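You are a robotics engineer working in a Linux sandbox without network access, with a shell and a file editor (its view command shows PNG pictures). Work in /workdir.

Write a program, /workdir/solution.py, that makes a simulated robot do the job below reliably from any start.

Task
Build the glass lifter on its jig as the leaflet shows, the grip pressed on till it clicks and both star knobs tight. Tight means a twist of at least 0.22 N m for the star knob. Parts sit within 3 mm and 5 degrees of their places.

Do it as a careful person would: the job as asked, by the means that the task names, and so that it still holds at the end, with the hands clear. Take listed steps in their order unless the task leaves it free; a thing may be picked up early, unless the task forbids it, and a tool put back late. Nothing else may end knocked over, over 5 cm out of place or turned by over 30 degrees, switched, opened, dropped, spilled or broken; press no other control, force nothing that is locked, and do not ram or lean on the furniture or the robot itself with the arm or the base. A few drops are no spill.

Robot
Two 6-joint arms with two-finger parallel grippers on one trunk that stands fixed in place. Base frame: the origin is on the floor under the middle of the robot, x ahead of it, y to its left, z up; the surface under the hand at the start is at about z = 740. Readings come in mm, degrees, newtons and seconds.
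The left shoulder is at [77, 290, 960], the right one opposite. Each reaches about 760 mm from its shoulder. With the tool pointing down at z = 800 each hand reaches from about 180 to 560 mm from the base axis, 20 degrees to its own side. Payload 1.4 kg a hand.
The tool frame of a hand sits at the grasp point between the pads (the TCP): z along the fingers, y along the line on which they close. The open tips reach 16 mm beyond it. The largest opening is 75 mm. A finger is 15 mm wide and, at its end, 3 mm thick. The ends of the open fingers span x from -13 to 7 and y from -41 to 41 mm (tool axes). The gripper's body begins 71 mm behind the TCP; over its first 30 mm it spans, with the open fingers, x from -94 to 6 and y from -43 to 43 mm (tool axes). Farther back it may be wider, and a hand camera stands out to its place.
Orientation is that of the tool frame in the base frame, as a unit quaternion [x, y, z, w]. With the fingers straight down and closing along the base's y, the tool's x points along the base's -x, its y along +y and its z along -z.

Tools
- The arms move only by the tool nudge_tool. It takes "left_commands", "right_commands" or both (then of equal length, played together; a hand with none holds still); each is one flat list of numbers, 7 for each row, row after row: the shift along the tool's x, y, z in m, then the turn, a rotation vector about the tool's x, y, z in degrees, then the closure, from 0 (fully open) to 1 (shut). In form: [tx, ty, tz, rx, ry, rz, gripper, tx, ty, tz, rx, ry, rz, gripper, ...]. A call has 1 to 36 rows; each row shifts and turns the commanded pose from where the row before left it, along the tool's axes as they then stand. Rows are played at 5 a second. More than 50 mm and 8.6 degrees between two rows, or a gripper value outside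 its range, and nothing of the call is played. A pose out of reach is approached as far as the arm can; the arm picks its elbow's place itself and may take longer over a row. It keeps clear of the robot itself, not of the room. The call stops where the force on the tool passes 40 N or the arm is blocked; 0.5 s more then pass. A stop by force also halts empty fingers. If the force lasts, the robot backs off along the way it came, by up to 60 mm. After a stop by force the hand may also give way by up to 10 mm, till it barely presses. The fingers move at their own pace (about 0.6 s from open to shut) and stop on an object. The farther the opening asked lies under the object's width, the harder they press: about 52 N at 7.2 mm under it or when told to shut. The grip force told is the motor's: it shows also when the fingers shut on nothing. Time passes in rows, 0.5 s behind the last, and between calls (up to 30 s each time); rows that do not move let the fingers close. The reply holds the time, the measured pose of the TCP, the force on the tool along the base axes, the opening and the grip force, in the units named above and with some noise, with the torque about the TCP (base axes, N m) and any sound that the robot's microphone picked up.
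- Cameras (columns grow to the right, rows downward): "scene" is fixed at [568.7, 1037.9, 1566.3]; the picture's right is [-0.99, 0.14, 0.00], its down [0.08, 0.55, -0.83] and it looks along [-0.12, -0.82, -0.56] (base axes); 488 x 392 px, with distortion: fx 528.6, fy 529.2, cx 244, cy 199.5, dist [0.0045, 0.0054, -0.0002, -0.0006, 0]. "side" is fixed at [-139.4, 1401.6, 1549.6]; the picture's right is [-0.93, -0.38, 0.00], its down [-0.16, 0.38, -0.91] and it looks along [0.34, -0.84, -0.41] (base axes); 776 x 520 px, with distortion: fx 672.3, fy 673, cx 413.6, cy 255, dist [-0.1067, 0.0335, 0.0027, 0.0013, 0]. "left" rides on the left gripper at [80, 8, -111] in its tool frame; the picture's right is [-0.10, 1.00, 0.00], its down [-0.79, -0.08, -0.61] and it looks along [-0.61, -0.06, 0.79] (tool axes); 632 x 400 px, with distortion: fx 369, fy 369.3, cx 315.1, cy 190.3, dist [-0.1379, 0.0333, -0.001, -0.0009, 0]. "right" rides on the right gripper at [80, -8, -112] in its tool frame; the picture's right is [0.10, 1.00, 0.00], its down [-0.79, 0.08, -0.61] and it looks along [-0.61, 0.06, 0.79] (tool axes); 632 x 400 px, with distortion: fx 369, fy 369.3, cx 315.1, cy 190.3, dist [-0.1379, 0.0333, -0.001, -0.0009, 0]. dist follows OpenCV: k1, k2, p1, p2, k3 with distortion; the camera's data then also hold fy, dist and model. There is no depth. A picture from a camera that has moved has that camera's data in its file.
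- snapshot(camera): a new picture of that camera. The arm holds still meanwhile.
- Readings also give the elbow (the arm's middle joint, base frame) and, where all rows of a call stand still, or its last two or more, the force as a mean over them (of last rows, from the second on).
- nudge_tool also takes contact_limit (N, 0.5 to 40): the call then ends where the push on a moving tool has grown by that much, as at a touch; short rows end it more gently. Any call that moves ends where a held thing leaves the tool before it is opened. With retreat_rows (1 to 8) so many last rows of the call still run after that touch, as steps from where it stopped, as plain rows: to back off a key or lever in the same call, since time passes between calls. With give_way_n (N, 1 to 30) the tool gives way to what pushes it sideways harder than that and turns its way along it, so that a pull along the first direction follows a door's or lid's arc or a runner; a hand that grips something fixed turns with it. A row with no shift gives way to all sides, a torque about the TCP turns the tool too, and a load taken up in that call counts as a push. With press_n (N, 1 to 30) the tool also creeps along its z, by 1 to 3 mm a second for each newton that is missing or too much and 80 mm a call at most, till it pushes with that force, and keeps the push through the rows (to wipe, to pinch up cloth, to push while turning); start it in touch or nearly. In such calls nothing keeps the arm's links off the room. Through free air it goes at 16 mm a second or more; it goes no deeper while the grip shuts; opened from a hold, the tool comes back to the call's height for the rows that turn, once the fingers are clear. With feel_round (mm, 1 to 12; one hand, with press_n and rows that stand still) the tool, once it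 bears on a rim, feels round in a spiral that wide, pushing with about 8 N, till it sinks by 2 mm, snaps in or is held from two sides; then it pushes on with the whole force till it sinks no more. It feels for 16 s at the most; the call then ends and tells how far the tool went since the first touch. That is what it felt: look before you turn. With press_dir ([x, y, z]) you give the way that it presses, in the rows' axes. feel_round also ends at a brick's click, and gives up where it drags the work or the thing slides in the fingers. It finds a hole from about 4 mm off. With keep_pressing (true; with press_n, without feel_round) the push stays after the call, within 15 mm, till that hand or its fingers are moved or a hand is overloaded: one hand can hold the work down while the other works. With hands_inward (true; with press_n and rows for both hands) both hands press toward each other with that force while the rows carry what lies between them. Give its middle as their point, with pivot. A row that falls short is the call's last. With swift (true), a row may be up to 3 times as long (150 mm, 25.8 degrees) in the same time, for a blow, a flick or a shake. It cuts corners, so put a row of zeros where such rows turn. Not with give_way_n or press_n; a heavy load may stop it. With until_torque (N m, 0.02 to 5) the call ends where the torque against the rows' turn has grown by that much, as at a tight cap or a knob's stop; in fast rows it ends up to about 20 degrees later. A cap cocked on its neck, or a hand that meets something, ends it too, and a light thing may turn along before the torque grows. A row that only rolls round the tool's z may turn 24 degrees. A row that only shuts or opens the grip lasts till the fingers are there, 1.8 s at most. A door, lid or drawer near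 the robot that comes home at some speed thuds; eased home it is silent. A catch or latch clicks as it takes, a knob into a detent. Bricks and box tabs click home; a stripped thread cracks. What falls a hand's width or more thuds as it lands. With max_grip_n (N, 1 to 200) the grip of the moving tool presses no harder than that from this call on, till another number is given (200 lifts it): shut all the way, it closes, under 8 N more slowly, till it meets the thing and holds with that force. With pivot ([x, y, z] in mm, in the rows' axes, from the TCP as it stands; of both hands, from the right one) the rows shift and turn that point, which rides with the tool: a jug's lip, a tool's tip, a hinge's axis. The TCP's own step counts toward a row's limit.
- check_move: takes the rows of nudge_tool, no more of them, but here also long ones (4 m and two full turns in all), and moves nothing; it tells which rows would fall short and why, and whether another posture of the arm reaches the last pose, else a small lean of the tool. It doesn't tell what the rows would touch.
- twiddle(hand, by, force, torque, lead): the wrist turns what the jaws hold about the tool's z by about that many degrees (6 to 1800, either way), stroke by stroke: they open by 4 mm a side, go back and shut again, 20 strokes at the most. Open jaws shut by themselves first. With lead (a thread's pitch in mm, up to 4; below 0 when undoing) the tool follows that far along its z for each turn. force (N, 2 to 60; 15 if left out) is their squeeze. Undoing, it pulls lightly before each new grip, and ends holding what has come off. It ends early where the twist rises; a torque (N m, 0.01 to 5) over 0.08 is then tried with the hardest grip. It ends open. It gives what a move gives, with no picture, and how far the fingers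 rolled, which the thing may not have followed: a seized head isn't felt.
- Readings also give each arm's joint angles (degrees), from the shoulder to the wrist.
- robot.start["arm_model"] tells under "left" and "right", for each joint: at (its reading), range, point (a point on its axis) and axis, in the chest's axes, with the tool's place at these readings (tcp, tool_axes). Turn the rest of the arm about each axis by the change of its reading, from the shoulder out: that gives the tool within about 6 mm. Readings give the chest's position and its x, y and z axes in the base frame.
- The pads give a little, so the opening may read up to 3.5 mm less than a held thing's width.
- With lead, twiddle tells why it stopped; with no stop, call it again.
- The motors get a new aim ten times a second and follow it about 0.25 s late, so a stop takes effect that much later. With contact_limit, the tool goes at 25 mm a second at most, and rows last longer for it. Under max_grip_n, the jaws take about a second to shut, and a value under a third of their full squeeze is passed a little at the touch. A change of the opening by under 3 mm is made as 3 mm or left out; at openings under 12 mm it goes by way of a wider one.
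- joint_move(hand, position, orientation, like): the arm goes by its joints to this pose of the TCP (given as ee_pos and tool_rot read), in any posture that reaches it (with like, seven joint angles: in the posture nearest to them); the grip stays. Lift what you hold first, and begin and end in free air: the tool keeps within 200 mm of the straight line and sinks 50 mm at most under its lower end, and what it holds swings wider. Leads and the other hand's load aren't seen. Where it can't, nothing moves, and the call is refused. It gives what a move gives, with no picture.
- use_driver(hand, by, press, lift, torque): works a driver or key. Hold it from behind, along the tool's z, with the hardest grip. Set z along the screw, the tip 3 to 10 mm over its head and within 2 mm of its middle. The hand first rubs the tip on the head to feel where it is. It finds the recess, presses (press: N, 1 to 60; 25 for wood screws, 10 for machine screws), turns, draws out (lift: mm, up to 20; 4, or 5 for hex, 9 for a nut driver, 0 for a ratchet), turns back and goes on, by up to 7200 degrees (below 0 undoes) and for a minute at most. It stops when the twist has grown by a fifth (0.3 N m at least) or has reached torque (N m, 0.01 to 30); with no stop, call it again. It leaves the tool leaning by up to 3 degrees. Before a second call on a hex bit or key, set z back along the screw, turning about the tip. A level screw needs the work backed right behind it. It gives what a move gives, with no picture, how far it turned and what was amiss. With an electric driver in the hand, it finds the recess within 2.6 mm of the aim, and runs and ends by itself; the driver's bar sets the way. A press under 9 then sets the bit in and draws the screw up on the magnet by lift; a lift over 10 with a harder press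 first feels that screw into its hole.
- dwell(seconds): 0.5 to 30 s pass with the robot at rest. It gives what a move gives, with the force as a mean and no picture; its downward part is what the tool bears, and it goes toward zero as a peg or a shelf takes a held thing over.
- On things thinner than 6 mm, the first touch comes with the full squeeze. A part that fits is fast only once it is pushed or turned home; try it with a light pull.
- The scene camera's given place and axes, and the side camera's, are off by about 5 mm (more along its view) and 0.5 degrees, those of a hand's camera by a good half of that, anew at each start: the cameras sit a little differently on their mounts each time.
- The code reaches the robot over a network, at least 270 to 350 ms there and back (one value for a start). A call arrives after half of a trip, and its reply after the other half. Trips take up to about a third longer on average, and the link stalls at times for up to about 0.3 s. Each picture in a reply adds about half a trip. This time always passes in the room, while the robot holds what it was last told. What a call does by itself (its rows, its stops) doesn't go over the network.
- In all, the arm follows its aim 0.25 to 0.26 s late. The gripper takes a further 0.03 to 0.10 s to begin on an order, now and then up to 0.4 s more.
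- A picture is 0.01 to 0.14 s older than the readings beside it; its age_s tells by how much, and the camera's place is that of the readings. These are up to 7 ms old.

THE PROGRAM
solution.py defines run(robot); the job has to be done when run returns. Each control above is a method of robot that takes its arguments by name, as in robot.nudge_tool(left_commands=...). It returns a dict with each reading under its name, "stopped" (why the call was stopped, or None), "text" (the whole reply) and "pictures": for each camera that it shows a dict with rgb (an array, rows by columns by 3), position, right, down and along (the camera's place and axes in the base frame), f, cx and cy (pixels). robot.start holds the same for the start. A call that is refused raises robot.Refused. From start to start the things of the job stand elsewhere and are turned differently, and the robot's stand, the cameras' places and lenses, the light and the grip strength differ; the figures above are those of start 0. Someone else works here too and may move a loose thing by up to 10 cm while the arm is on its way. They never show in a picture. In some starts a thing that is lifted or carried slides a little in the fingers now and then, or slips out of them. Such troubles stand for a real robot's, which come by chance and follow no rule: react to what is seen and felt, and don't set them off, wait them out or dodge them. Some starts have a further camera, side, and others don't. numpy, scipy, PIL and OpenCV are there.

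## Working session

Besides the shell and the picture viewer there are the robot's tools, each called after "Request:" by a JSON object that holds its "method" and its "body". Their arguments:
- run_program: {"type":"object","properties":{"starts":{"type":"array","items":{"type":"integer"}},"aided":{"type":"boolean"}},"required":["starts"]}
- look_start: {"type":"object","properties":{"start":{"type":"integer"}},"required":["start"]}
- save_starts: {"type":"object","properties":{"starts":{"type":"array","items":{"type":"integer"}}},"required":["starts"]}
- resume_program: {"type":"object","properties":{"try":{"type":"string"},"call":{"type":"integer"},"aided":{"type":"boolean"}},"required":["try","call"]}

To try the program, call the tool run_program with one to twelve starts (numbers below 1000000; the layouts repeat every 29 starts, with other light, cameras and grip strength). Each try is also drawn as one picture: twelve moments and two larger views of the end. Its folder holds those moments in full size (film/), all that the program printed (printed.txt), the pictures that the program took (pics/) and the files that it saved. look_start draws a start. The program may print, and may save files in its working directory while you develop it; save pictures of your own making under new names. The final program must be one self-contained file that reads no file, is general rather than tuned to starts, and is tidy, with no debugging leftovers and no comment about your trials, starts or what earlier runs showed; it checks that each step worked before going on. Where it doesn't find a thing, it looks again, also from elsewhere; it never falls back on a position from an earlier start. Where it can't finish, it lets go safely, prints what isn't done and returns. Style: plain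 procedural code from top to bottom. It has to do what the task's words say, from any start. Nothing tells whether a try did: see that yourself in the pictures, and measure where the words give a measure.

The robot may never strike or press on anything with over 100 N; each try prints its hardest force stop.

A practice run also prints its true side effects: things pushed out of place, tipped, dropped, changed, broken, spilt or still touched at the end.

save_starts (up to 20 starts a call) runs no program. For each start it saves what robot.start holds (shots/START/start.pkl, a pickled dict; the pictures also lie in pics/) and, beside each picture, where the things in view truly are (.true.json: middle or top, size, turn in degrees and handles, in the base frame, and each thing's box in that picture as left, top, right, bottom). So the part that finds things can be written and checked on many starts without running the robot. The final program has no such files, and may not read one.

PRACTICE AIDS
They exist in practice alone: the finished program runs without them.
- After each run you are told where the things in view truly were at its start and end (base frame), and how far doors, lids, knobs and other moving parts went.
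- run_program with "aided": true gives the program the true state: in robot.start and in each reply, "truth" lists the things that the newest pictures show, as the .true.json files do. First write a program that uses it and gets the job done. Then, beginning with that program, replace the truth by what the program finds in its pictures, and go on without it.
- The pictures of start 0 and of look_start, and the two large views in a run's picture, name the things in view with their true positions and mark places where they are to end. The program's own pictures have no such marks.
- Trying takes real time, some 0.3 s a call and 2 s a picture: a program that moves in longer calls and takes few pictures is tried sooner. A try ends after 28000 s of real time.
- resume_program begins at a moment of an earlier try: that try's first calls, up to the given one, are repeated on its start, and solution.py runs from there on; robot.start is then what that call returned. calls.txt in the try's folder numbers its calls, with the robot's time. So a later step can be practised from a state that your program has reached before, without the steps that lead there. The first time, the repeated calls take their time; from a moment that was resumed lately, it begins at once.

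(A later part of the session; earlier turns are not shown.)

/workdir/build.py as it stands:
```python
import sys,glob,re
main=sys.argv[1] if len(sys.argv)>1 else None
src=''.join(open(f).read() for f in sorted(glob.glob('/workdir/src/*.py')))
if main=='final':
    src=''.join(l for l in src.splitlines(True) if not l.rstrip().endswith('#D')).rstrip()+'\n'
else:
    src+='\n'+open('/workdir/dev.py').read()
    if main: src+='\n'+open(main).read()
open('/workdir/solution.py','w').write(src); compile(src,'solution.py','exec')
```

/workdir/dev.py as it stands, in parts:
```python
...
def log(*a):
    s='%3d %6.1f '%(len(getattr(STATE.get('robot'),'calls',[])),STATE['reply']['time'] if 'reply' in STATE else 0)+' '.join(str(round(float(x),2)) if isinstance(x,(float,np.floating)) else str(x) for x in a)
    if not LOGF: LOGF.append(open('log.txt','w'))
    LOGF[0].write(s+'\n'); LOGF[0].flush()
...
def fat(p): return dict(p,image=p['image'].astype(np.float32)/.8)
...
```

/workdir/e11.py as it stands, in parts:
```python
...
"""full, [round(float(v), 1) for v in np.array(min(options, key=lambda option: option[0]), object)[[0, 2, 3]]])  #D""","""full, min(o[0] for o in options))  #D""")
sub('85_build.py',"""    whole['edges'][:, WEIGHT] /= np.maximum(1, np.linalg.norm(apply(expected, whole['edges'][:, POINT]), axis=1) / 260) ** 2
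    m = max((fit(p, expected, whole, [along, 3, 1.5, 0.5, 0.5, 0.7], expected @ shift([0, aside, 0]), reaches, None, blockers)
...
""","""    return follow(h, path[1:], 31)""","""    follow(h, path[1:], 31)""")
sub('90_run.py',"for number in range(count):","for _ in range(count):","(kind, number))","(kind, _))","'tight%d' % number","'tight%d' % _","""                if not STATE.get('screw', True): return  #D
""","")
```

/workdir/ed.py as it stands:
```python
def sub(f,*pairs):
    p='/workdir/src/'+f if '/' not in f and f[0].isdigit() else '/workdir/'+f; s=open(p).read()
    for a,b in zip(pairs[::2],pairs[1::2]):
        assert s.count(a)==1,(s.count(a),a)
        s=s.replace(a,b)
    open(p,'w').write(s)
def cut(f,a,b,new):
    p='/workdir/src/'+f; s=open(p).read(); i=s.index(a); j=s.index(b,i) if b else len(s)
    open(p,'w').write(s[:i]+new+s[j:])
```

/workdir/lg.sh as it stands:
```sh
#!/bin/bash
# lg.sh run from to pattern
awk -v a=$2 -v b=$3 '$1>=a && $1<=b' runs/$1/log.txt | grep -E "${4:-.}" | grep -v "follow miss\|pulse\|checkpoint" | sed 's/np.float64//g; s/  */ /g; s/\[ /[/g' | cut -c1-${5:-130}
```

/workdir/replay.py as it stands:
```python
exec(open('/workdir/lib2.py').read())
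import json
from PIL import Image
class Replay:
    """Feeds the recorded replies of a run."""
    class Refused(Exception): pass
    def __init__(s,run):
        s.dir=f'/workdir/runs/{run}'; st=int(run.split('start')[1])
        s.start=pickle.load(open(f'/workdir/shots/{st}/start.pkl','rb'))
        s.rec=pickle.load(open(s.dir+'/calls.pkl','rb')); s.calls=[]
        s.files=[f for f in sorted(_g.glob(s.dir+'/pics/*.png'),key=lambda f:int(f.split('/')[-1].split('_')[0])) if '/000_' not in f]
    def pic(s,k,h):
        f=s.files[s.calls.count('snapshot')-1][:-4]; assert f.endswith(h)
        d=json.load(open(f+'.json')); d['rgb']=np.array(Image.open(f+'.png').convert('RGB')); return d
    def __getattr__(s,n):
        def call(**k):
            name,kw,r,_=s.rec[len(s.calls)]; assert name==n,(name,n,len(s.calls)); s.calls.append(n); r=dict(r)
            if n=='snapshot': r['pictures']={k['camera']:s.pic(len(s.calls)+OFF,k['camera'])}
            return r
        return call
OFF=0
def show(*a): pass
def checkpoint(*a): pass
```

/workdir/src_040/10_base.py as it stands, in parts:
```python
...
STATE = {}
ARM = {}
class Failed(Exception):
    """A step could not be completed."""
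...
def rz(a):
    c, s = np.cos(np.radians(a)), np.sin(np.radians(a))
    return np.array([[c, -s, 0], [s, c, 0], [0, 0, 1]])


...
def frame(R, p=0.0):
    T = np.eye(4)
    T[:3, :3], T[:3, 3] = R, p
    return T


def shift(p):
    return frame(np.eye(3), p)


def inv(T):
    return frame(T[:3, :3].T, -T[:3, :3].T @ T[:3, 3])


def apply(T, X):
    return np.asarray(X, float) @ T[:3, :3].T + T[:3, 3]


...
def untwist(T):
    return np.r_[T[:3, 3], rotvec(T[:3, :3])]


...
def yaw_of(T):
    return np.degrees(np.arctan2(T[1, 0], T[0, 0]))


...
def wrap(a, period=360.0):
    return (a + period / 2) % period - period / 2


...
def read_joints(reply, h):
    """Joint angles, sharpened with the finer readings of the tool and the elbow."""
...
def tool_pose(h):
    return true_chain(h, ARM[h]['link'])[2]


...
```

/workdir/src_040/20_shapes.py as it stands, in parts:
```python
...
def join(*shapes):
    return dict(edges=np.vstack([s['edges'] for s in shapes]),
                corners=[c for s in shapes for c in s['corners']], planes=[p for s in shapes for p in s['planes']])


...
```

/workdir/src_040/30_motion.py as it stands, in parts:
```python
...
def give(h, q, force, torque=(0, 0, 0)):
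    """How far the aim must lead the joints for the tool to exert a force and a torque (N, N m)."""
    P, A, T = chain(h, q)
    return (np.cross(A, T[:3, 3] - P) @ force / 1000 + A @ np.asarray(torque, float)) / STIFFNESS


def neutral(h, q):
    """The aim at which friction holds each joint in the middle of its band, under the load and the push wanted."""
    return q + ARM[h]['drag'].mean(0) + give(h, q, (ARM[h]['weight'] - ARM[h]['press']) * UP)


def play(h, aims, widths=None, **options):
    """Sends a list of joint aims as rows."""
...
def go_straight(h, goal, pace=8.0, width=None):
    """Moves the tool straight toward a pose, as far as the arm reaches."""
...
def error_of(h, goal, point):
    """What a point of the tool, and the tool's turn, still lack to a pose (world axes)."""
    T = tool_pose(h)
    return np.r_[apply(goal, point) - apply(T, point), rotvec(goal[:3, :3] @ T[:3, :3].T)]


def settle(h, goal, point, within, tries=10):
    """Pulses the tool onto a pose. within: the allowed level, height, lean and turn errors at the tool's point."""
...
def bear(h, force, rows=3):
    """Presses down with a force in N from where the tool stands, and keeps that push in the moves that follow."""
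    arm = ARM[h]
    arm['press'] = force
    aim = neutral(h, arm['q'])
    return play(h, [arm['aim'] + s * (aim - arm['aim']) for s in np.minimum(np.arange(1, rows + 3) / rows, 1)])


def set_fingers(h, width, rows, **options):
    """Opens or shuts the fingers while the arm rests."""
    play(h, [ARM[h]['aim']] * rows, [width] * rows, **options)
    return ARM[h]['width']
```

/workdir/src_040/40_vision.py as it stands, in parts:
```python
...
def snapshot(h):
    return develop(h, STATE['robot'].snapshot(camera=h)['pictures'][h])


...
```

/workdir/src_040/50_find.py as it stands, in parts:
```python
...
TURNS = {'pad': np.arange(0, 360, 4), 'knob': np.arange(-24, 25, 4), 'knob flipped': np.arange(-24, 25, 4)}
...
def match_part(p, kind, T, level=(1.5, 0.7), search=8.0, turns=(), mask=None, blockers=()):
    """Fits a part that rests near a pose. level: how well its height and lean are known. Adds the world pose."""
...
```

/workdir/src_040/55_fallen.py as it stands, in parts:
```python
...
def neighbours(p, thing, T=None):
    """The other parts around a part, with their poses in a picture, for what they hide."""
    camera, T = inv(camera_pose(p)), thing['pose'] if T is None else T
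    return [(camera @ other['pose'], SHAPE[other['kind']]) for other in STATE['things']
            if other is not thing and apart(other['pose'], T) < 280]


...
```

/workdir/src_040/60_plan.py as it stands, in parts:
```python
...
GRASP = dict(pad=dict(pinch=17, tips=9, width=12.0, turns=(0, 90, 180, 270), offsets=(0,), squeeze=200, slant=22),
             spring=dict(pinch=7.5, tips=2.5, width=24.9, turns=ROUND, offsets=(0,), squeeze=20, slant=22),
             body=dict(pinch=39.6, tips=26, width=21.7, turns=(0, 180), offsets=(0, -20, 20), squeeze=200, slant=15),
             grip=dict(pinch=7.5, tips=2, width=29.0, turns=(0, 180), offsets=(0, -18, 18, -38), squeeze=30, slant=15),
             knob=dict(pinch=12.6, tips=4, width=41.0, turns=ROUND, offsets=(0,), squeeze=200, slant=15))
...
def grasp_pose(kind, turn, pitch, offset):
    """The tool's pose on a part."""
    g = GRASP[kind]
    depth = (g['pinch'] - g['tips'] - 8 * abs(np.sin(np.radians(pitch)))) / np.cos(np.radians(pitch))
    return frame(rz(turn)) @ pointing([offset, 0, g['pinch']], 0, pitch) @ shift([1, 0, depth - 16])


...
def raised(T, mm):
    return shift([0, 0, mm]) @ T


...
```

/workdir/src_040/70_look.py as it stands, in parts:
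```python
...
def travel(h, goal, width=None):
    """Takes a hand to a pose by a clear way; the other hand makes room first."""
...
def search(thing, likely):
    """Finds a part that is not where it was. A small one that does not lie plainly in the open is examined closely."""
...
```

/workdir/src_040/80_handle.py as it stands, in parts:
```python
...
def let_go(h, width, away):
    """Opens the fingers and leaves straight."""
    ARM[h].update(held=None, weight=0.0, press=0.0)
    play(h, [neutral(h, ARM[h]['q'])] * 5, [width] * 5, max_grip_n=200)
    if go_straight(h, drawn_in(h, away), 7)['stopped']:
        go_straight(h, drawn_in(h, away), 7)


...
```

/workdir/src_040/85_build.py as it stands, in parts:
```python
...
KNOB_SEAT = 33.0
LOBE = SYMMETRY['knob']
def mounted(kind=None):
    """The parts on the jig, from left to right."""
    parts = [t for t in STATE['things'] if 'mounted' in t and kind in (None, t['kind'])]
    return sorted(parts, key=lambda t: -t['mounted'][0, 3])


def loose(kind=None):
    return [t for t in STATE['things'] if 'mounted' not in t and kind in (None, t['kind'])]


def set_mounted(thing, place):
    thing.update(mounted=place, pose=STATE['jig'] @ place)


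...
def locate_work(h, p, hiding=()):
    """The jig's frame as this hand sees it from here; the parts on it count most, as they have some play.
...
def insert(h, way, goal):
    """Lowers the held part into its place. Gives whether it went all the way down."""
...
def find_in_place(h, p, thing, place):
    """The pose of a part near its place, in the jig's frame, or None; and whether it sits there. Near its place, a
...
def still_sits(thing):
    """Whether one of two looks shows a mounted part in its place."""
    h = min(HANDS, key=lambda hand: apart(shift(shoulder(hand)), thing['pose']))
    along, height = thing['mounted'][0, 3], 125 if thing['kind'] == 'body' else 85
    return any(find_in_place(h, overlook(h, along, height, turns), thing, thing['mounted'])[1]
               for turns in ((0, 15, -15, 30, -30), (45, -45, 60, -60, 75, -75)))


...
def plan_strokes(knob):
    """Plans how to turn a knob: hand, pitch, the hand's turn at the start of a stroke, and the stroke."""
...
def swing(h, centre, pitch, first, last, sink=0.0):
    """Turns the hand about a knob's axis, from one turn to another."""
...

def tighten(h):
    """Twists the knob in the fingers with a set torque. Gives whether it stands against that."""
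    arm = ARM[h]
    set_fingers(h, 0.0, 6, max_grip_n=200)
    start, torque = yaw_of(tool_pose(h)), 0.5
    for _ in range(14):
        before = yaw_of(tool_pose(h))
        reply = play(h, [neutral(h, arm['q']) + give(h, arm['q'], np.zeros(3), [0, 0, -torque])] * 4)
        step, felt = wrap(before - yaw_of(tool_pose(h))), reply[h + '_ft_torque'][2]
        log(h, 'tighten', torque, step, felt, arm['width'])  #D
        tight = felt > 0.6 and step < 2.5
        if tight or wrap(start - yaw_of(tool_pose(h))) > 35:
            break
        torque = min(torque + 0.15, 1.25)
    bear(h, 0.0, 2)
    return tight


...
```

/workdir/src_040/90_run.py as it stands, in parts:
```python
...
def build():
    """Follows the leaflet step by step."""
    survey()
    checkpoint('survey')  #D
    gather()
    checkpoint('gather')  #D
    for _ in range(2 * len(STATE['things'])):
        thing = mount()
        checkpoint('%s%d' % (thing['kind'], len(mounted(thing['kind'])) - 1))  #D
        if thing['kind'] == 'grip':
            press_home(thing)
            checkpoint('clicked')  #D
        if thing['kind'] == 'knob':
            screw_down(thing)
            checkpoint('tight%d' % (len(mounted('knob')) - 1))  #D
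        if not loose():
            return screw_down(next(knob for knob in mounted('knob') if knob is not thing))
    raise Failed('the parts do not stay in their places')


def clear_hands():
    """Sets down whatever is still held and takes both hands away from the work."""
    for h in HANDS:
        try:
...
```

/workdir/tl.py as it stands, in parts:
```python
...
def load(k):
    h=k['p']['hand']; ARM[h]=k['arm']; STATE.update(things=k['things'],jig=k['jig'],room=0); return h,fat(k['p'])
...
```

```bash
cd /workdir && cat > u2.py <<'EOF'
exec(open('tl.py').read())
C=pickle.load(open('runs/040_start223/calls.pkl','rb'))
def nxt(C,i,h):
    return C[i+1][3][h]
for h,rng in (('left',range(602,613)),('right',range(569,578))):
  for i in rng:
    n,k,r,aim=C[i]
    if n!='snapshot': print(i+1,n,'aim',nxt(C,i,h).round(1),'q',read_joints(r,h).round(1),r[h+'_width'])
rows=[]
for d in sorted(glob.glob('runs/040_*')+glob.glob('runs/037_*')):
    C=pickle.load(open(d+'/calls.pkl','rb'))
    for i in range(len(C)-1):
        n,k,r,aim=C[i]
        if n!='nudge_tool' or r['stopped']: continue
        h='left' if 'left_commands' in k else 'right'; a=C[i+1][3][h]; q=read_joints(r,h)
        rows.append([a[2],*np.abs(q-a)])
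R=np.array(rows)
for lo in range(-66,-36,2):
    s=(R[:,0]>=lo)&(R[:,0]<lo+2)
    if s.sum(): print(lo,s.sum(),np.median(R[s,1:],0).round(2),np.percentile(R[s,1:],90,axis=0).round(1))
s=pickle.load(open(glob.glob('/workdir/shots/*/start.pkl')[0],'rb')); print(s['arm_model']['left']['range'])
EOF
python u2.py; ./lg.sh 040_start222 480 680 " knob [0-9]|stroke|tighten|placed" 110 | awk 'NR<26 || NR>44'
```

```text
603 nudge_tool aim [-30.4  62.1 -49.3 -19.7  13.6  62.6] q [-30.6  62.7 -48.9 -19.4  13.8  62.7] 53.4
605 nudge_tool aim [-30.7  63.8 -45.7 -24.9  13.6  62.8] q [-30.7  65.1 -48.3 -23.8  13.8  63. ] 53.4
606 nudge_tool aim [-30.5  65.  -48.2 -23.   13.1  62.5] q [-30.6  67.1 -48.8 -22.6  13.1  62.6] 53.4
607 nudge_tool aim [-30.4  65.7 -49.8 -21.9  13.   62.2] q [-30.5  67.  -50.8 -22.   13.1  62.4] 53.4
608 nudge_tool aim [-30.4  66.5 -51.3 -20.8  13.   62. ] q [-30.5  67.2 -52.4 -20.6  13.2  62.3] 53.4
609 nudge_tool aim [-30.4  67.1 -52.2 -20.   13.1  62.4] q [-30.6  69.1 -52.4 -20.   13.2  62.8] 53.4
610 nudge_tool aim [-30.4  67.1 -52.2 -20.   13.1  62.4] q [-30.6  69.2 -52.8 -20.1  13.1  62.8] 41.1
611 nudge_tool aim [-29.1  64.8 -46.4 -23.6 -15.3 -65.5] q [-30.6  64.8 -46.4 -27.3 -12.3 -52.8] 28.6
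612 joint_move aim [-30.5  64.8 -46.6 -26.9 -12.4 -53. ] q [-30.6  64.7 -46.4 -27.2 -12.7 -50.8] 20.1
613 nudge_tool aim [-30.5  64.2 -46.9 -26.9 -12.8 -51. ] q [-30.4  64.4 -46.5 -27.9 -12.1 -49.6] 52.4
571 nudge_tool aim [ 17.   45.9 -11.1 -38.4   3.1  84. ] q [ 16.7  46.7 -11.4 -38.1   3.1  84.8] 53.4
572 nudge_tool aim [ 16.9  45.9 -11.2 -38.3   3.2  84.2] q [ 16.7  46.6 -11.5 -38.1   3.1  84.8] 53.4
573 nudge_tool aim [ 17.1  46.  -11.2 -38.3   2.6  84.2] q [ 16.8  46.6 -11.4 -38.2   2.4  84.8] 53.4
574 nudge_tool aim [ 17.1  46.  -11.1 -38.4   2.5  84.2] q [ 16.8  46.6 -11.5 -38.1   2.4  84.8] 53.4
575 nudge_tool aim [ 17.1  46.  -11.1 -38.4   2.5  84.2] q [ 16.6  46.6 -11.4 -38.1   2.4  84.8] 40.5
576 nudge_tool aim [  6.3  47.1 -11.7 -38.    1.3 -85.6] q [  9.8  56.5 -28.4 -24.6   5.  -26.9] 26.9
577 joint_move aim [  9.8  56.3 -27.9 -25.3   4.8 -27.5] q [  9.8  56.5 -28.4 -24.5   5.1 -26.9] 26.9
578 nudge_tool aim [  9.8  55.8 -28.1 -24.7   5.2 -27.6] q [  9.8  56.5 -28.4 -24.4   5.2 -26.9] 52.7
-66 1 [0.04 2.69 7.97 5.71 0.2  0.09] [0.  2.7 8.  5.7 0.2 0.1]
-64 16 [0.26 0.63 1.89 1.1  0.1  0.14] [0.6 1.5 5.1 2.3 0.5 1.8]
-62 28 [0.04 0.63 0.99 0.81 0.1  0.09] [1.3 1.7 2.6 3.5 0.6 3.5]
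-60 12 [0.14 0.86 1.17 0.81 0.08 0.15] [0.5 1.7 3.5 2.  0.5 2.9]
-58 14 [0.28 0.93 1.67 1.17 0.15 0.16] [3.1 5.4 4.7 4.1 0.8 4.1]
-56 24 [0.1  0.68 1.04 0.89 0.13 0.24] [3.  4.9 5.4 5.3 0.5 4.1]
-54 47 [0.11 0.41 0.58 0.5  0.18 0.13] [2.8 5.1 3.8 3.9 0.6 3.8]
-52 127 [0.15 0.39 0.89 0.64 0.17 0.2 ] [0.7 1.3 2.9 1.5 0.7 3.4]
-50 264 [0.09 0.55 0.73 0.55 0.12 0.21] [0.4 1.1 2.1 1.5 0.7 0.6]
-48 403 [0.12 0.28 0.7  0.45 0.15 0.22] [0.5 1.1 2.  1.  0.7 0.8]
-46 542 [0.12 0.36 0.56 0.33 0.14 0.17] [0.5 0.9 1.3 0.9 0.7 0.9]
-44 286 [0.1  0.35 0.5  0.36 0.12 0.13] [0.4 1.  1.5 0.9 0.6 0.7]
-42 445 [0.13 0.47 0.72 0.51 0.12 0.12] [0.4 0.9 2.3 1.3 0.5 0.4]
-40 509 [0.15 0.27 0.48 0.4  0.11 0.17] [0.5 0.7 1.4 1.  0.5 0.6]
-38 433 [0.13 0.29 0.54 0.31 0.12 0.2 ] [0.7 0.9 1.4 0.8 1.5 4.3]
[[-148.0, 173.0], [-88.0, 118.0], [0.0, 0.0], [2.0, 175.0], [-88.0, 88.0], [2.0, 178.0], [-118.0, 118.0]]
480 1201.5 left tighten 1.25 1.24 0.69 40.2
498 1253.8 right held knob 40.6 [0.28 0.29 1.12 -0.32 0.09 0.35] 1.0 109
514 1293.9 right held knob 39.8 [0.06 0.22 1.07 -0.02 0.3 -0.22] 0.89 89
516 1302.3 right held knob 39.8 [0. -0.01 0.01 0.02 0.04 -0. ] 0.91 92
519 1308.6 right held knob 39.8 [0.01 0.01 0. 0.02 0.02 -0. ] 0.91 92
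522 1312.3 right held knob 39.8 [-0. -0. -0. 0.01 0.01 0. ] 0.94 95
527 1323.5 right held knob 39.8 [-0.01 0.01 0. 0.02 0.01 0. ] 0.89 90
530 1330.1 right held knob 39.8 [0. 0.01 0. 0.02 0.02 -0. ] 0.92 92
533 1334.1 right held knob 39.8 [-0.01 0.02 -0. 0.02 0.01 -0. ] 0.91 91
538 1345.0 right held knob 39.8 [0. -0.01 0.01 0.01 0. 0. ] 0.9 90
541 1351.6 right held knob 39.8 [-0. 0. -0.03 0.03 -0.07 -0.01] 0.91 92
544 1355.5 right held knob 39.8 [0.01 -0.02 0.01 0.01 0.01 0. ] 0.89 90
547 1359.3 right held knob 39.8 [0.02 -0.01 0.01 0.01 0. 0.01] 0.86 86
552 1371.0 knob placed [-0.7 -0.1 0.6 -0.3 -0.7 -12.7] 0.83 118
552 1371.0 strokes right 8 465.0 180.0
555 1382.4 right knob 0 [-119.43 -0.72 41.59] 0.0 0.84
562 1402.7 right stroke 41.0 0.05 [-0.9, -0.8, -0.3] [1.29 -0.91 -0.33 0.78 0.03 -0.34]
565 1411.4 right knob 1 [-119.18 -0.39 40.79] 1.68 0.85
568 1424.3 right stroke 41.0 0.0 [3.3, 0.6, 0.8] [0.33 0.46 0.08 1.21 0.07 -0.4 ]
571 1433.0 right knob 2 [-119.12 -0.44 39.99] -0.98 0.84
577 1450.3 right stroke 41.0 0.03 [-3.6, -0.9, -0.8] [2.4 -1.59 3.48 0.54 -0.34 -0.27]
580 1459.0 right knob 3 [-119.26 -0.51 39.6 ] 1.35 0.85
583 1472.1 right stroke 41.0 0.03 [-0.8, -0.7, 1.0] [1.77 -0.65 0.58 0.85 0.04 -0.4 ]
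586 1480.8 right knob 4 [-119.19 -0.47 38.86] -0.32 0.86
592 1498.0 right stroke 41.0 0.01 [-0.8, -0.2, -0.5] [0.97 -1.5 -2.41 0.73 0.35 -0.43]
658 1715.8 right tighten 0.5 0.17 0.25 40.2
659 1717.5 right tighten 0.65 0.4 0.4 40.2
660 1719.1 right tighten 0.8 0.69 0.54 40.2
661 1720.7 right tighten 0.95 1.39 0.59 40.2
662 1722.3 right tighten 1.1 1.59 0.64 40.2
666 1730.9 strokes left 35 394.29 128.57
669 1744.7 left knob 0 [119.37 3.32 34.23] 0.0 0.9
675 1762.6 left stroke 40.6 0.15 [1.3, -1.3, 0.5] [1.01 6.22 1.87 0.23 0.28 -0.31]
678 1770.1 left knob 1 [119.44 3.12 34.08] 24.64 0.93
```

```bash
cd /workdir && cat > u3.py <<'EOF'
import glob,re
for d in sorted(glob.glob('runs/040_*')+glob.glob('runs/037_*')+glob.glob('runs/034_*')):
    try: L=open(d+'/log.txt').read().split('\n')
    except: continue
    idx=[i for i,l in enumerate(L) if ' strokes ' in l]
    out=[]
    for j,i in enumerate(idx):
        seg=L[i:idx[j+1] if j+1<len(idx) else None]
        kn=[re.sub(r'\s+',' ',l) for l in seg if re.search(r' knob \d',l)]
        t=[l.split()[4:7] for l in seg if ' tighten ' in l]
        if not kn or not t: continue
        z=[float(l.split(']')[0].split()[-1]) for l in kn]; lag=[l.split(']')[1].split()[0] for l in kn]
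        out.append('p%s n%d z%.1f lag%s t%d sum%.1f last%s/%s'%(L[i].split()[4],len(kn),z[-1],lag[-1],len(t),sum(float(x[1]) for x in t),t[-1][1],t[-1][2]))
    print(d[5:],' | '.join(out))
EOF
python u3.py;  ./lg.sh 040_start222 620 660 " knob [0-9]|stroke|work|jig" 110
```

```text
621 1596.1 right jig [1.63 -1.27 0.94 -0.25 -0.53 -0.17] 0.76 281
621 1596.1 right work [-0.3 -0.03 -0. 0.01 -0.01 -0.06] 0.47 141
621 1596.1 right knob 9 [-119.3 -0.64 35.54] 1.21 0.82
625 1610.4 right stroke 40.6 0.04 [0.7, -0.9, 1.7] [0.87 -0.63 -1.57 0.94 0.21 -0.6 ]
628 1619.1 right jig [1.78 -2.1 2.23 -0.37 -0.46 -0.09] 0.71 275
628 1619.1 right work [0.22 0.13 -0.02 0. -0.02 -0.06] 0.45 153
628 1619.1 right knob 10 [-119.55 -0.89 35.07] 0.74 0.88
631 1632.0 right stroke 41.0 0.03 [-1.1, 0.4, 0.5] [2.03 -1.53 1.9 0.48 -0.1 -0.52]
634 1640.7 right jig [1.99 -1.71 2.06 -0.36 -0.6 -0.06] 0.79 284
634 1640.7 right work [-0.38 0.04 0.01 0. -0.01 0.01] 0.49 139
634 1640.7 right knob 11 [-119.28 -0.75 34.27] 0.81 0.83
639 1656.6 right stroke 40.6 0.01 [-4.7, -1.3, 0.0] [2.15 -0.36 2.21 1. -0.11 -0.43]
642 1665.3 right jig [1.49 -1.59 1.12 -0.37 -0.31 -0.11] 0.7 276
642 1665.3 right work [-0.16 -0.02 -0.02 0.01 -0.02 -0.1 ] 0.43 141
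642 1665.3 right knob 12 [-119.45 -0.77 33.52] -0.55 0.85
645 1678.2 right stroke 41.0 0.13 [-1.2, 0.4, -0.3] [1.99 -2.08 1.75 0.6 -0.07 -1.92]
648 1686.7 right jig [1.52 -1.37 0.36 -0.41 -0.26 -0.06] 0.78 297
648 1686.7 right work [0.2 0.07 -0.04 0.02 -0.02 -0.12] 0.48 158
648 1686.7 right knob 13 [-119.58 -0.72 33.33] -5.93 0.85
652 1700.7 right stroke 41.0 0.22 [-0.2, 0.1, 0.0] [2.06 -1.42 1.31 0.52 -0.15 -2.14]
655 1709.2 right jig [1.49 -1.15 0.25 -0.36 -0.25 -0.09] 0.9 368
655 1709.2 right work [0.09 -0.01 -0.02 0.02 -0.02 -0.08] 0.72 228
655 1709.2 right knob 14 [-119.75 -0.89 33.51] 24.04 0.86Traceback (most recent call last):
  File "/workdir/u3.py", line 12, in <module>
    z=[float(l.split(']')[0].split()[-1]) for l in kn]; lag=[l.split(']')[1].split()[0] for l in kn]
                                                             ~~~~~~~~~~~~^^^
IndexError: list index out of range
```

```bash
cd /workdir && sed -i "s/r' knob \\\\d'/r'(left|right) knob \\\\d'/" u3.py && python u3.py
```

```text
034_start149 p0 n15 z33.7 lag24.88 t6 sum6.5 last2.01/0.63 | p0 n15 z33.3 lag23.48 t5 sum3.7 last1.29/0.61 | p0 n2 z33.9 lag24.78 t4 sum1.5 last0.66/0.63
034_start156 p0 n15 z34.1 lag21.01 t5 sum3.5 last1.49/0.63 | p8 n14 z33.0 lag-11.64 t10 sum19.2 last2.14/0.68 | p0 n2 z33.9 lag25.38 t4 sum1.5 last0.59/0.66
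034_start161 p8 n14 z32.7 lag-11.41 t6 sum5.5 last1.93/0.66 | p0 n15 z34.0 lag22.16 t5 sum2.6 last1.01/0.61 | p8 n2 z33.2 lag24.78 t5 sum1.8 last0.61/0.68
034_start20 p16 n19 z32.7 lag-23.98 t19 sum51.7 last2.12/0.62 | p0 n15 z33.5 lag23.28 t5 sum2.6 last1.1/0.69 | p16 n2 z32.6 lag24.62 t5 sum2.1 last0.67/0.69
034_start21 p0 n15 z33.1 lag22.06 t7 sum10.4 last2.29/0.62 | p0 n15 z33.5 lag25.01 t7 sum7.6 last1.77/0.63 | p0 n2 z33.7 lag24.41 t4 sum1.8 last0.7/0.63
034_start22 p0 n14 z33.8 lag-12.63 t7 sum7.1 last1.71/0.67 | p8 n14 z33.6 lag-13.17 t6 sum6.6 last2.24/0.65 | p0 n2 z33.6 lag25.69 t4 sum1.7 last0.61/0.65
034_start23 p23 n19 z33.5 lag12.1 t10 sum16.9 last2.01/0.66 | p0 n15 z33.6 lag23.48 t5 sum3.5 last1.49/0.68 | p16 n2 z33.4 lag25.11 t5 sum2.4 last0.9/0.69
034_start24 p0 n14 z33.5 lag-10.24 t6 sum5.0 last1.82/0.69 | p8 n14 z34.0 lag-12.41 t4 sum2.2 last0.97/0.61 | p0 n2 z33.3 lag24.81 t4 sum1.3 last0.51/0.66
034_start25 p0 n15 z33.2 lag20.96 t4 sum1.6 last0.79/0.65
034_start26 
034_start27 p0 n15 z33.8 lag22.74 t6 sum5.5 last1.81/0.65 | p0 n14 z33.3 lag-19.91 t6 sum5.8 last2.02/0.62 | p0 n2 z34.1 lag24.33 t5 sum1.9 last0.62/0.71
034_start28 p0 n14 z33.8 lag-11.1 t5 sum3.6 last1.48/0.63 | p0 n14 z33.3 lag-13.27 t6 sum5.3 last2.0/0.66 | p0 n2 z33.6 lag24.47 t4 sum1.6 last0.59/0.61
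037_start174 p0 n15 z34.0 lag9.11 t4 sum1.1 last0.39/0.66 | p8 n15 z33.6 lag23.73 t6 sum4.9 last1.86/0.69 | p0 n2 z33.6 lag25.7 t4 sum1.0 last0.38/0.68
037_start175 p0 n15 z33.9 lag23.25 t6 sum5.3 last1.99/0.62 | p0 n15 z33.4 lag22.6 t7 sum10.9 last2.11/0.64 | p0 n2 z33.3 lag25.32 t4 sum1.5 last0.59/0.62
037_start176 p0 n15 z32.8 lag9.63 t4 sum1.0 last0.33/0.66 | p0 n15 z33.1 lag22.0 t7 sum8.2 last1.78/0.64 | p0 n4 z33.6 lag25.35 t13 sum40.8 last0.41/0.66
037_start177 p8 n15 z33.4 lag23.92 t6 sum5.9 last1.96/0.63 | p0 n15 z33.6 lag24.4 t5 sum2.9 last1.22/0.63 | p8 n2 z33.7 lag24.2 t7 sum8.0 last1.77/0.73
037_start180 p0 n14 z33.5 lag-13.45 t6 sum5.9 last2.19/0.64 | p8 n14 z34.4 lag14.62 t6 sum6.6 last2.31/0.61 | p0 n4 z33.6 lag24.33 t12 sum41.9 last0.59/0.68
037_start184 p0 n15 z33.5 lag20.71 t5 sum1.9 last0.59/0.74 | p0 n14 z33.2 lag-12.46 t5 sum1.9 last0.61/0.76 | p0 n2 z33.4 lag25.59 t4 sum1.3 last0.5/0.62
037_start185 p0 n14 z33.8 lag-9.75 t6 sum6.0 last2.06/0.69 | p8 n15 z33.7 lag22.64 t4 sum1.6 last0.67/0.61 | p0 n2 z33.6 lag24.46 t4 sum1.3 last0.51/0.63
037_start186 p0 n14 z33.6 lag-9.18 t6 sum6.2 last2.1/0.66 | p0 n14 z33.6 lag-9.41 t8 sum12.5 last1.82/0.64 | p0 n2 z33.6 lag24.88 t4 sum1.5 last0.57/0.61
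037_start188 p0 n15 z33.5 lag21.8 t5 sum2.4 last1.0/0.65 | p23 n19 z33.8 lag13.3 t6 sum4.4 last1.68/0.62 | p0 n2 z33.7 lag-25.5 t5 sum2.7 last0.92/0.66
037_start190 p8 n15 z33.9 lag23.86 t5 sum2.5 last0.94/0.62 | p0 n15 z33.7 lag24.51 t5 sum3.1 last1.34/0.61 | p8 n2 z33.7 lag-25.37 t5 sum2.1 last0.76/0.72
037_start199 
037_start200 
040_start207 p0 n14 z33.6 lag-11.69 t8 sum15.6 last2.32/0.63 | p0 n15 z33.4 lag23.05 t7 sum11.8 last2.26/0.65 | p0 n2 z33.2 lag24.58 t4 sum1.5 last0.59/0.68
040_start208 p8 n14 z33.0 lag-9.44 t5 sum4.3 last1.7/0.62 | p0 n14 z33.5 lag-17.73 t5 sum1.6 last0.59/0.72 | p8 n2 z32.8 lag25.2 t4 sum1.5 last0.53/0.66
040_start210 p16 n19 z33.5 lag23.16 t7 sum9.2 last2.03/0.61 | p23 n32 z33.4 lag25.47 t9 sum10.9 last1.26/0.61 | p16 n2 z33.4 lag24.89 t5 sum3.8 last1.09/0.73
040_start211 p8 n15 z33.1 lag20.78 t5 sum2.9 last1.17/0.72 | p0 n15 z33.6 lag24.77 t5 sum3.2 last1.32/0.64 | p8 n2 z33.0 lag24.6 t4 sum1.4 last0.57/0.64
040_start212 p0 n14 z34.5 lag-19.78 t5 sum2.5 last0.91/0.67 | p0 n15 z33.7 lag23.26 t5 sum2.7 last0.99/0.69 | p0 n2 z34.5 lag25.05 t4 sum1.4 last0.58/0.62
040_start216 p0 n14 z33.8 lag-14.74 t5 sum2.3 last0.81/0.75 | p0 n14 z33.7 lag-8.73 t5 sum3.1 last1.4/0.64 | p0 n2 z34.2 lag25.41 t4 sum1.3 last0.52/0.63
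040_start218 p0 n14 z33.8 lag-16.85 t4 sum1.7 last0.59/0.61 | p8 n14 z34.1 lag-11.85 t7 sum6.3 last1.6/0.62 | p0 n2 z33.8 lag25.04 t6 sum2.7 last0.83/0.71
040_start220 p8 n14 z33.9 lag-9.45 t5 sum3.5 last1.47/0.62 | p0 n14 z33.6 lag-12.71 t4 sum1.7 last0.71/0.62 | p8 n2 z34.0 lag24.81 t4 sum1.8 last0.7/0.65
040_start221 p23 n22 z33.9 lag21.73 t7 sum8.7 last1.94/0.64 | p0 n14 z33.8 lag-11.89 t5 sum2.5 last1.0/0.67 | p23 n2 z33.7 lag24.67 t4 sum1.7 last0.61/0.61
040_start222 p23 n30 z33.9 lag-23.03 t9 sum7.7 last1.24/0.69 | p8 n15 z33.5 lag24.04 t5 sum4.2 last1.59/0.64 | p35 n6 z33.7 lag-25.35 t42 sum29.7 last0.43/0.63
040_start223 p16 n20 z33.0 lag-25.71 t13 sum39.7 last0.14/0.63 | p0 n15 z34.1 lag23.57 t6 sum5.9 last2.07/0.65 | p16 n27 z32.3 lag0.0 t108 sum503.6 last6.75/0.01
040_start224 p0 n14 z33.1 lag-8.36 t7 sum9.6 last2.11/0.61 | p0 n14 z33.3 lag-10.9 t6 sum4.6 last1.83/0.61 | p0 n2 z33.7 lag24.74 t9 sum12.4 last1.9/0.62
```

```bash
cd /workdir && cat runs/040_start2{07,08,10,11,12,16,18,20,21,22,24}/log.txt runs/037_*/log.txt | grep -E "(left|right) knob [0-9]" | awk '{print $NF}' | sort -n | head -5 | tr '\n' ' '; cat > /tmp/e.py <<'EOF'
import sys; sys.path.insert(0,'/workdir')
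from ed import *
cut('85_build.py','def tighten(h):',None,'''def centre_on(h, centre, pitch, turn):
    """Centres the open fingers on a knob. Where small steps do not get there, the hand swings in anew."""
    goal = shift(centre) @ grasp_pose('knob', turn, pitch, 0)
    for _ in range(3):
        settle(h, goal, [0, 0, 10], (1.5, 1.5, 3, 4), 4)
        log(h, 'centred', error_of(h, goal, [0, 0, 10]))  #D
        if np.abs(error_of(h, goal, [0, 0, 10])[:3]).max() < 4:
            return
        swing(h, centre, pitch, turn - 25, turn)


def tighten(h):
    """Twists the knob in the fingers with a rising torque. Gives whether it stands against that, and whether it at
    least resists."""
    arm = ARM[h]
    set_fingers(h, 0.0, 6, max_grip_n=200)
    start = yaw_of(tool_pose(h))
    for torque in np.minimum(0.5 + 0.15 * np.arange(14), 1.25):
        before = yaw_of(tool_pose(h))
        reply = play(h, [neutral(h, arm['q']) + give(h, arm['q'], np.zeros(3), [0, 0, -torque])] * 4)
        step, felt = wrap(before - yaw_of(tool_pose(h))), reply[h + '_ft_torque'][2]
        log(h, 'tighten', torque, step, felt, arm['width'])  #D
        tight = (felt > 0.6 and step < 2.5) or (torque > 1.2 and felt > 0.48 and step < 1)
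        if tight or wrap(start - yaw_of(tool_pose(h))) > 35:
            break
    bear(h, 0.0, 2)
    return tight, felt > 0.3


def screw_down(knob):
    """Runs a knob down its stud with light strokes, in which the fingers slip at the seat, and then tightens it. A knob
    that has been tightened before is tried with the torque at once."""
    seated = 'strokes' in knob
    h, pitch, first, stroke = knob['strokes'] = knob['strokes'] if seated else plan_strokes(knob)
    log('strokes', h, pitch, first, stroke)  #D
    arm, grasp, wide = ARM[h], grasp_pose('knob', first, pitch, 0), GRASP['knob']['width'] + 12
    travel(h, raised(shift(knob['pose'][:3, 3]) @ grasp, 30), wide)
    due, tight, unseen = None, False, 0
    for count in range(int(11 * 360 / stroke)):
        p = snapshot(h)
        work = locate_work(h, p)
        m = match_part(p, 'knob', work @ knob['mounted'], (1.5, 1), 4, TURNS['knob'], None, neighbours(p, knob))
        show('knob', p, m)  #D
        seen, unseen = inv(work) @ m['pose'], (unseen + 1) * (m['score'] < 0.35)
        if unseen > 1:
            break
        if m['score'] > 0.55:
            set_mounted(knob, frame(rz(yaw_of(seen)), seen[:3, 3]))
        centre = apply(work, knob['mounted'][:3, 3])
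        lag = 0.0 if due is None else wrap(yaw_of(knob['mounted']) - due, LOBE)
        log(h, 'knob', count, seen[:3, 3], lag, m['score'])  #D
        due = yaw_of(knob['mounted']) - stroke
        if count == 0:
            go_straight(h, shift(centre) @ grasp, 5)
        centre_on(h, centre, pitch, first)
        if unseen:
            due = None
        elif seated or (abs(lag) > 8 and knob['mounted'][2, 3] < KNOB_SEAT + 2.5):
            (tight, seated), due = tighten(h), None
        else:
            set_fingers(h, 0.0, 6, max_grip_n=12)
            arm['press'] = 1.5
            swing(h, centre, pitch, first, first - stroke, 1.25 * stroke / 360)
            reply = STATE['reply']  #D
            log(h, 'stroke', arm['width'], reply[h + '_ft_torque'][2], reply[h + '_force'], error_of(h, shift(centre) @ grasp_pose('knob', first - stroke, pitch, 0), [0, 0, 10]))  #D
            arm['press'] = 0.0
        play(h, [neutral(h, arm['q'])] * 3, [wide] * 3)
        if tight:
            break
        swing(h, centre, pitch, first - wrap(first - yaw_of(tool_pose(h)) - 180 - 90) - 90, first)
    let_go(h, wide, raised(tool_pose(h), 58))
    if not tight:
        raise Failed('a knob has left its place' if unseen else 'a knob does not come tight')


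''')
sub('90_run.py',
"""        if not loose():
            return screw_down(next(knob for knob in mounted('knob') if knob is not thing))
    raise Failed('the parts do not stay in their places')
""","""        if not loose():
            break
    else:
        raise Failed('the parts do not stay in their places')
    screw_down(next(knob for knob in mounted('knob') if knob is not thing))
    if not still_sits(mounted('body')[0]):
        raise Failed('the lifter does not seem to sit in the jig')
""")
EOF
python /tmp/e.py; python build.py m_c.py; tail -5 src/85_build.py; python - <<'EOF'
print([round(-(lambda a:(a+180)%360-180)(d-270)-90,1) for d in (-2,0,3,35,180,200)])
EOF
cat > u4.py <<'EOF'
exec(open('tl.py').read())
# the body seen with the grip on: check find_in_place on the overlook taken after the grip
for run in ('040_start207','040_start222','040_start223','040_start211'):
    K=pickle.load(open(f'runs/{run}/kept.pkl','rb'))
    S,A=pickle.load(open(f'runs/{run}/cp_grip0.pkl','rb'))
    k=[k for k in K if k['name']=='placed'][5]
    STATE.update(S); h=k['p']['hand']; ARM[h]=k['arm']; p=fat(k['p']); STATE['reply']=dict(time=0)
    b=mounted('body')[0]; seen,sits=find_in_place(h,p,b,b['mounted']); print(run,k['call'],sits,untwist(inv(b['mounted'])@seen))
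EOF
python u4.py; rm -f v0*.jpg
```

```text
0.13 0.15 0.15 0.16 0.17     let_go(h, wide, raised(tool_pose(h), 58))
    if not tight:
        raise Failed('a knob has left its place' if unseen else 'a knob does not come tight')


[-178, -180, -183, -215, 0, -20]
040_start207 161 True [ 0.02 -0.86  0.22 -1.36 -0.09  0.06]
040_start222 210 True [ 0.03 -0.34  0.08 -0.03 -0.07 -0.16]
040_start223 204 True [ 0.02  0.12 -0.07 -0.58 -0.12  0.08]
040_start211 185 True [ 0.02  0.13  0.04  0.07  0.01 -0.02]
```

```bash
cd /workdir && for d in runs/040_* runs/037_* runs/034_*; do grep -E "(left|right) knob [0-9]" $d/log.txt | awk -v d=$d '$NF<0.6{n++} END{if(n)print d,n}'; done; python build.py final && awk 'length>120' solution.py | wc -l && python -m py_compile solution.py && grep -n "log(\|say(\|show(\|checkpoint\|#D" solution.py | grep -v "np.log" ; python - <<'EOF'
import ast,builtins
src=open('/workdir/solution.py').read(); t=ast.parse(src)
stored={n.id for n in ast.walk(t) if isinstance(n,ast.Name) and isinstance(n.ctx,ast.Store)}|{n.name for n in ast.walk(t) if isinstance(n,(ast.FunctionDef,ast.ClassDef))}|{a.arg for n in ast.walk(t) if isinstance(n,ast.arguments) for a in n.args+([n.vararg] if n.vararg else [])+([n.kwarg] if n.kwarg else [])}|{n.name for n in ast.walk(t) if isinstance(n,ast.ExceptHandler)}|{a.asname or a.name for n in ast.walk(t) if isinstance(n,(ast.Import,ast.ImportFrom)) for a in n.names}
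loaded={n.id for n in ast.walk(t) if isinstance(n,ast.Name) and isinstance(n.ctx,ast.Load)}
print('undefined',loaded-stored-set(dir(builtins))); print('unused',stored-loaded)
EOF
wc -l solution.py; sed -n '/^def carry/,/^def make_room/p' solution.py; sed -n '/^def begin/,$p' solution.py; rm -rf src_041; cp -r src src_041
```

```text
runs/040_start223 27
runs/037_start200 20
runs/034_start20 1
0
undefined set()
unused {None, 'run', '_'}
2553 solution.py
def carry(h, thing, grasp, stop=None, place=None):
    """Takes a part to a stop on the table, else to its place on the jig, else aside. Gives whether it is mounted."""
    try:
        if not take(h, thing, grasp):
            thing['misses'] = thing.get('misses', 0) + 1
            if thing['misses'] % 5 == 0 and family(thing['kind']) in AREA:
                examine(thing, thing['pose'][:3, 3])
            return False
        if stop is not None:
            set_down(h, stop @ best_turn(h, stop) @ inv(ARM[h]['in hand']))
        elif place is not None:
            thing['bound for'] = STATE['jig'] @ place
            STATE['mishap'] = not put(h, place)
            return not STATE['mishap']
        else:
            lay_aside(h)
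    except Slipped:
        recover(h)
    except Failed as reason:
        if not ARM[h]['held']:
            raise
        recover(h)
    return False


def make_room(thing):
def begin(robot):
    """Sets up the state from the first readings."""
    STATE.clear()
    STATE.update(robot=robot, sightings=[], things=[], heard='')
    for h in HANDS:
        raw = robot.start['pictures'][h]
        tool = frame(Rotation.from_quat(robot.start[h + '_tool_rot']).as_matrix(), robot.start[h + '_ee_pos'])
        axes = Rotation.from_matrix(np.array([raw['right'], raw['down'], raw['along']]).T).as_matrix()
        mount = inv(tool) @ frame(axes, raw['position'])
        ARM[h] = {'errors': ARM_MEAN, 'mount': mount, 'stated mount': mount, 'asked': OPEN, 'weight': 0.0,
                  'drag': np.array([BIAS - FRICTION, BIAS + FRICTION]), 'breakaway': np.array([BREAKAWAY] * 2),
                  'press': 0.0, 'along': 0.0, 'held': None, 'parked': False}
    note(robot.start)
    for h in HANDS:
        anchor(h)


def build():
    """Follows the leaflet step by step."""
    survey()
    gather()
    for _ in range(2 * len(STATE['things'])):
        thing = mount()
        if thing['kind'] == 'grip':
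            press_home(thing)
        if thing['kind'] == 'knob':
            screw_down(thing)
        if not loose():
            break
    else:
        raise Failed('the parts do not stay in their places')
    screw_down(next(knob for knob in mounted('knob') if knob is not thing))
    if not still_sits(mounted('body')[0]):
        raise Failed('the lifter does not seem to sit in the jig')


def clear_hands():
    """Sets down whatever is still held and takes both hands away from the work."""
    for h in HANDS:
        try:
            if ARM[h]['held']:
                recover(h)
            park(h)
        except (Failed, STATE['robot'].Refused) as reason:
            print('The %s hand stays where it is: %s.' % (h, reason))


def run(robot):
    begin(robot)
    try:
        build()
        print('The glass lifter is built: the grip has clicked and both knobs are tight.')
    except (Failed, robot.Refused) as reason:
        left_over = ', '.join(family(t['kind']) for t in loose())
        print('Not finished: %s. Not mounted: %s.' % (reason, left_over or 'none of the parts found'))
    if 'room' in STATE:
        clear_hands()
```

Request:
{"method": "run_program", "body": {"starts": [251,252]}}

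```text
start 251: the program ran to its end; ended at 1971 s after 789 calls; force stops 0; side effects: none; picture: runs/041_start251/film.png
truly, at the start (base frame, mm): suction pad middle [454.0, 238.0, 763.0], turned 11.0 degrees; coil spring middle [556.0, 159.0, 747.0], turned -68.0 degrees; suction pad middle [500.0, -378.0, 763.0], turned -92.0 degrees; coil spring middle [359.0, -399.0, 747.0], turned -9.0 degrees; lifter body middle [387.0, -62.0, 766.0], turned -88.0 degrees; handle grip middle [448.0, -509.0, 747.0], turned -61.0 degrees; star knob middle [601.0, 291.0, 749.0], turned 163.0 degrees; star knob middle [657.0, -129.0, 749.0], turned 16.0 degrees
truly, at the end (base frame, mm): suction pad middle [553.0, 47.0, 775.0], turned 87.0 degrees; coil spring middle [553.0, 39.0, 766.0], turned -43.0 degrees; suction pad middle [555.0, -206.0, 775.0], turned -91.0 degrees; coil spring middle [555.0, -200.0, 766.0], turned -105.0 degrees; lifter body middle [554.0, -80.0, 785.0], turned 91.0 degrees; handle grip middle [554.0, -80.0, 805.0], turned -89.0 degrees; star knob middle [553.0, 40.0, 794.0], turned 106.0 degrees; star knob middle [555.0, -200.0, 794.0], turned -173.0 degrees
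The glass lifter is built: the grip has clicked and both knobs are tight.

start 252: the program ran to its end; ended at 1520 s after 549 calls; force stops 0; side effects: none; picture: runs/041_start252/film.png
truly, at the start (base frame, mm): suction pad middle [389.0, 214.0, 763.0], turned -105.0 degrees; coil spring middle [326.0, 338.0, 747.0], turned -126.0 degrees; suction pad middle [418.0, -320.0, 763.0], turned -69.0 degrees; coil spring middle [491.0, -435.0, 747.0], turned 83.0 degrees; lifter body middle [339.0, -62.0, 766.0], turned -87.0 degrees; handle grip middle [689.0, -347.0, 747.0], turned -151.0 degrees; star knob middle [575.0, 257.0, 749.0], turned 116.0 degrees; star knob middle [598.0, -186.0, 749.0], turned -99.0 degrees
truly, at the end (base frame, mm): suction pad middle [504.0, 47.0, 775.0], turned 90.0 degrees; coil spring middle [503.0, 41.0, 766.0], turned -138.0 degrees; suction pad middle [505.0, -205.0, 775.0], turned -91.0 degrees; coil spring middle [505.0, -200.0, 766.0], turned 78.0 degrees; lifter body middle [505.0, -79.0, 785.0], turned -90.0 degrees; handle grip middle [505.0, -79.0, 805.0], turned -90.0 degrees; star knob middle [504.0, 41.0, 794.0], turned 66.0 degrees; star knob middle [506.0, -199.0, 794.0], turned -130.0 degrees
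The glass lifter is built: the grip has clicked and both knobs are tight.
```

```bash
cd /workdir; ls -l --time-style=full-iso runs/041_start251/solution.py runs/041_start251/film.png runs/041_start252/film.png | cut -c25-
```

```text
 1454608 1970-01-01 00:00:00.000000000 +0000 runs/041_start251/film.png
  123085 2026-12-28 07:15:19.911774500 +0000 runs/041_start251/solution.py
 1426187 1970-01-01 00:00:00.000000000 +0000 runs/041_start252/film.png
```

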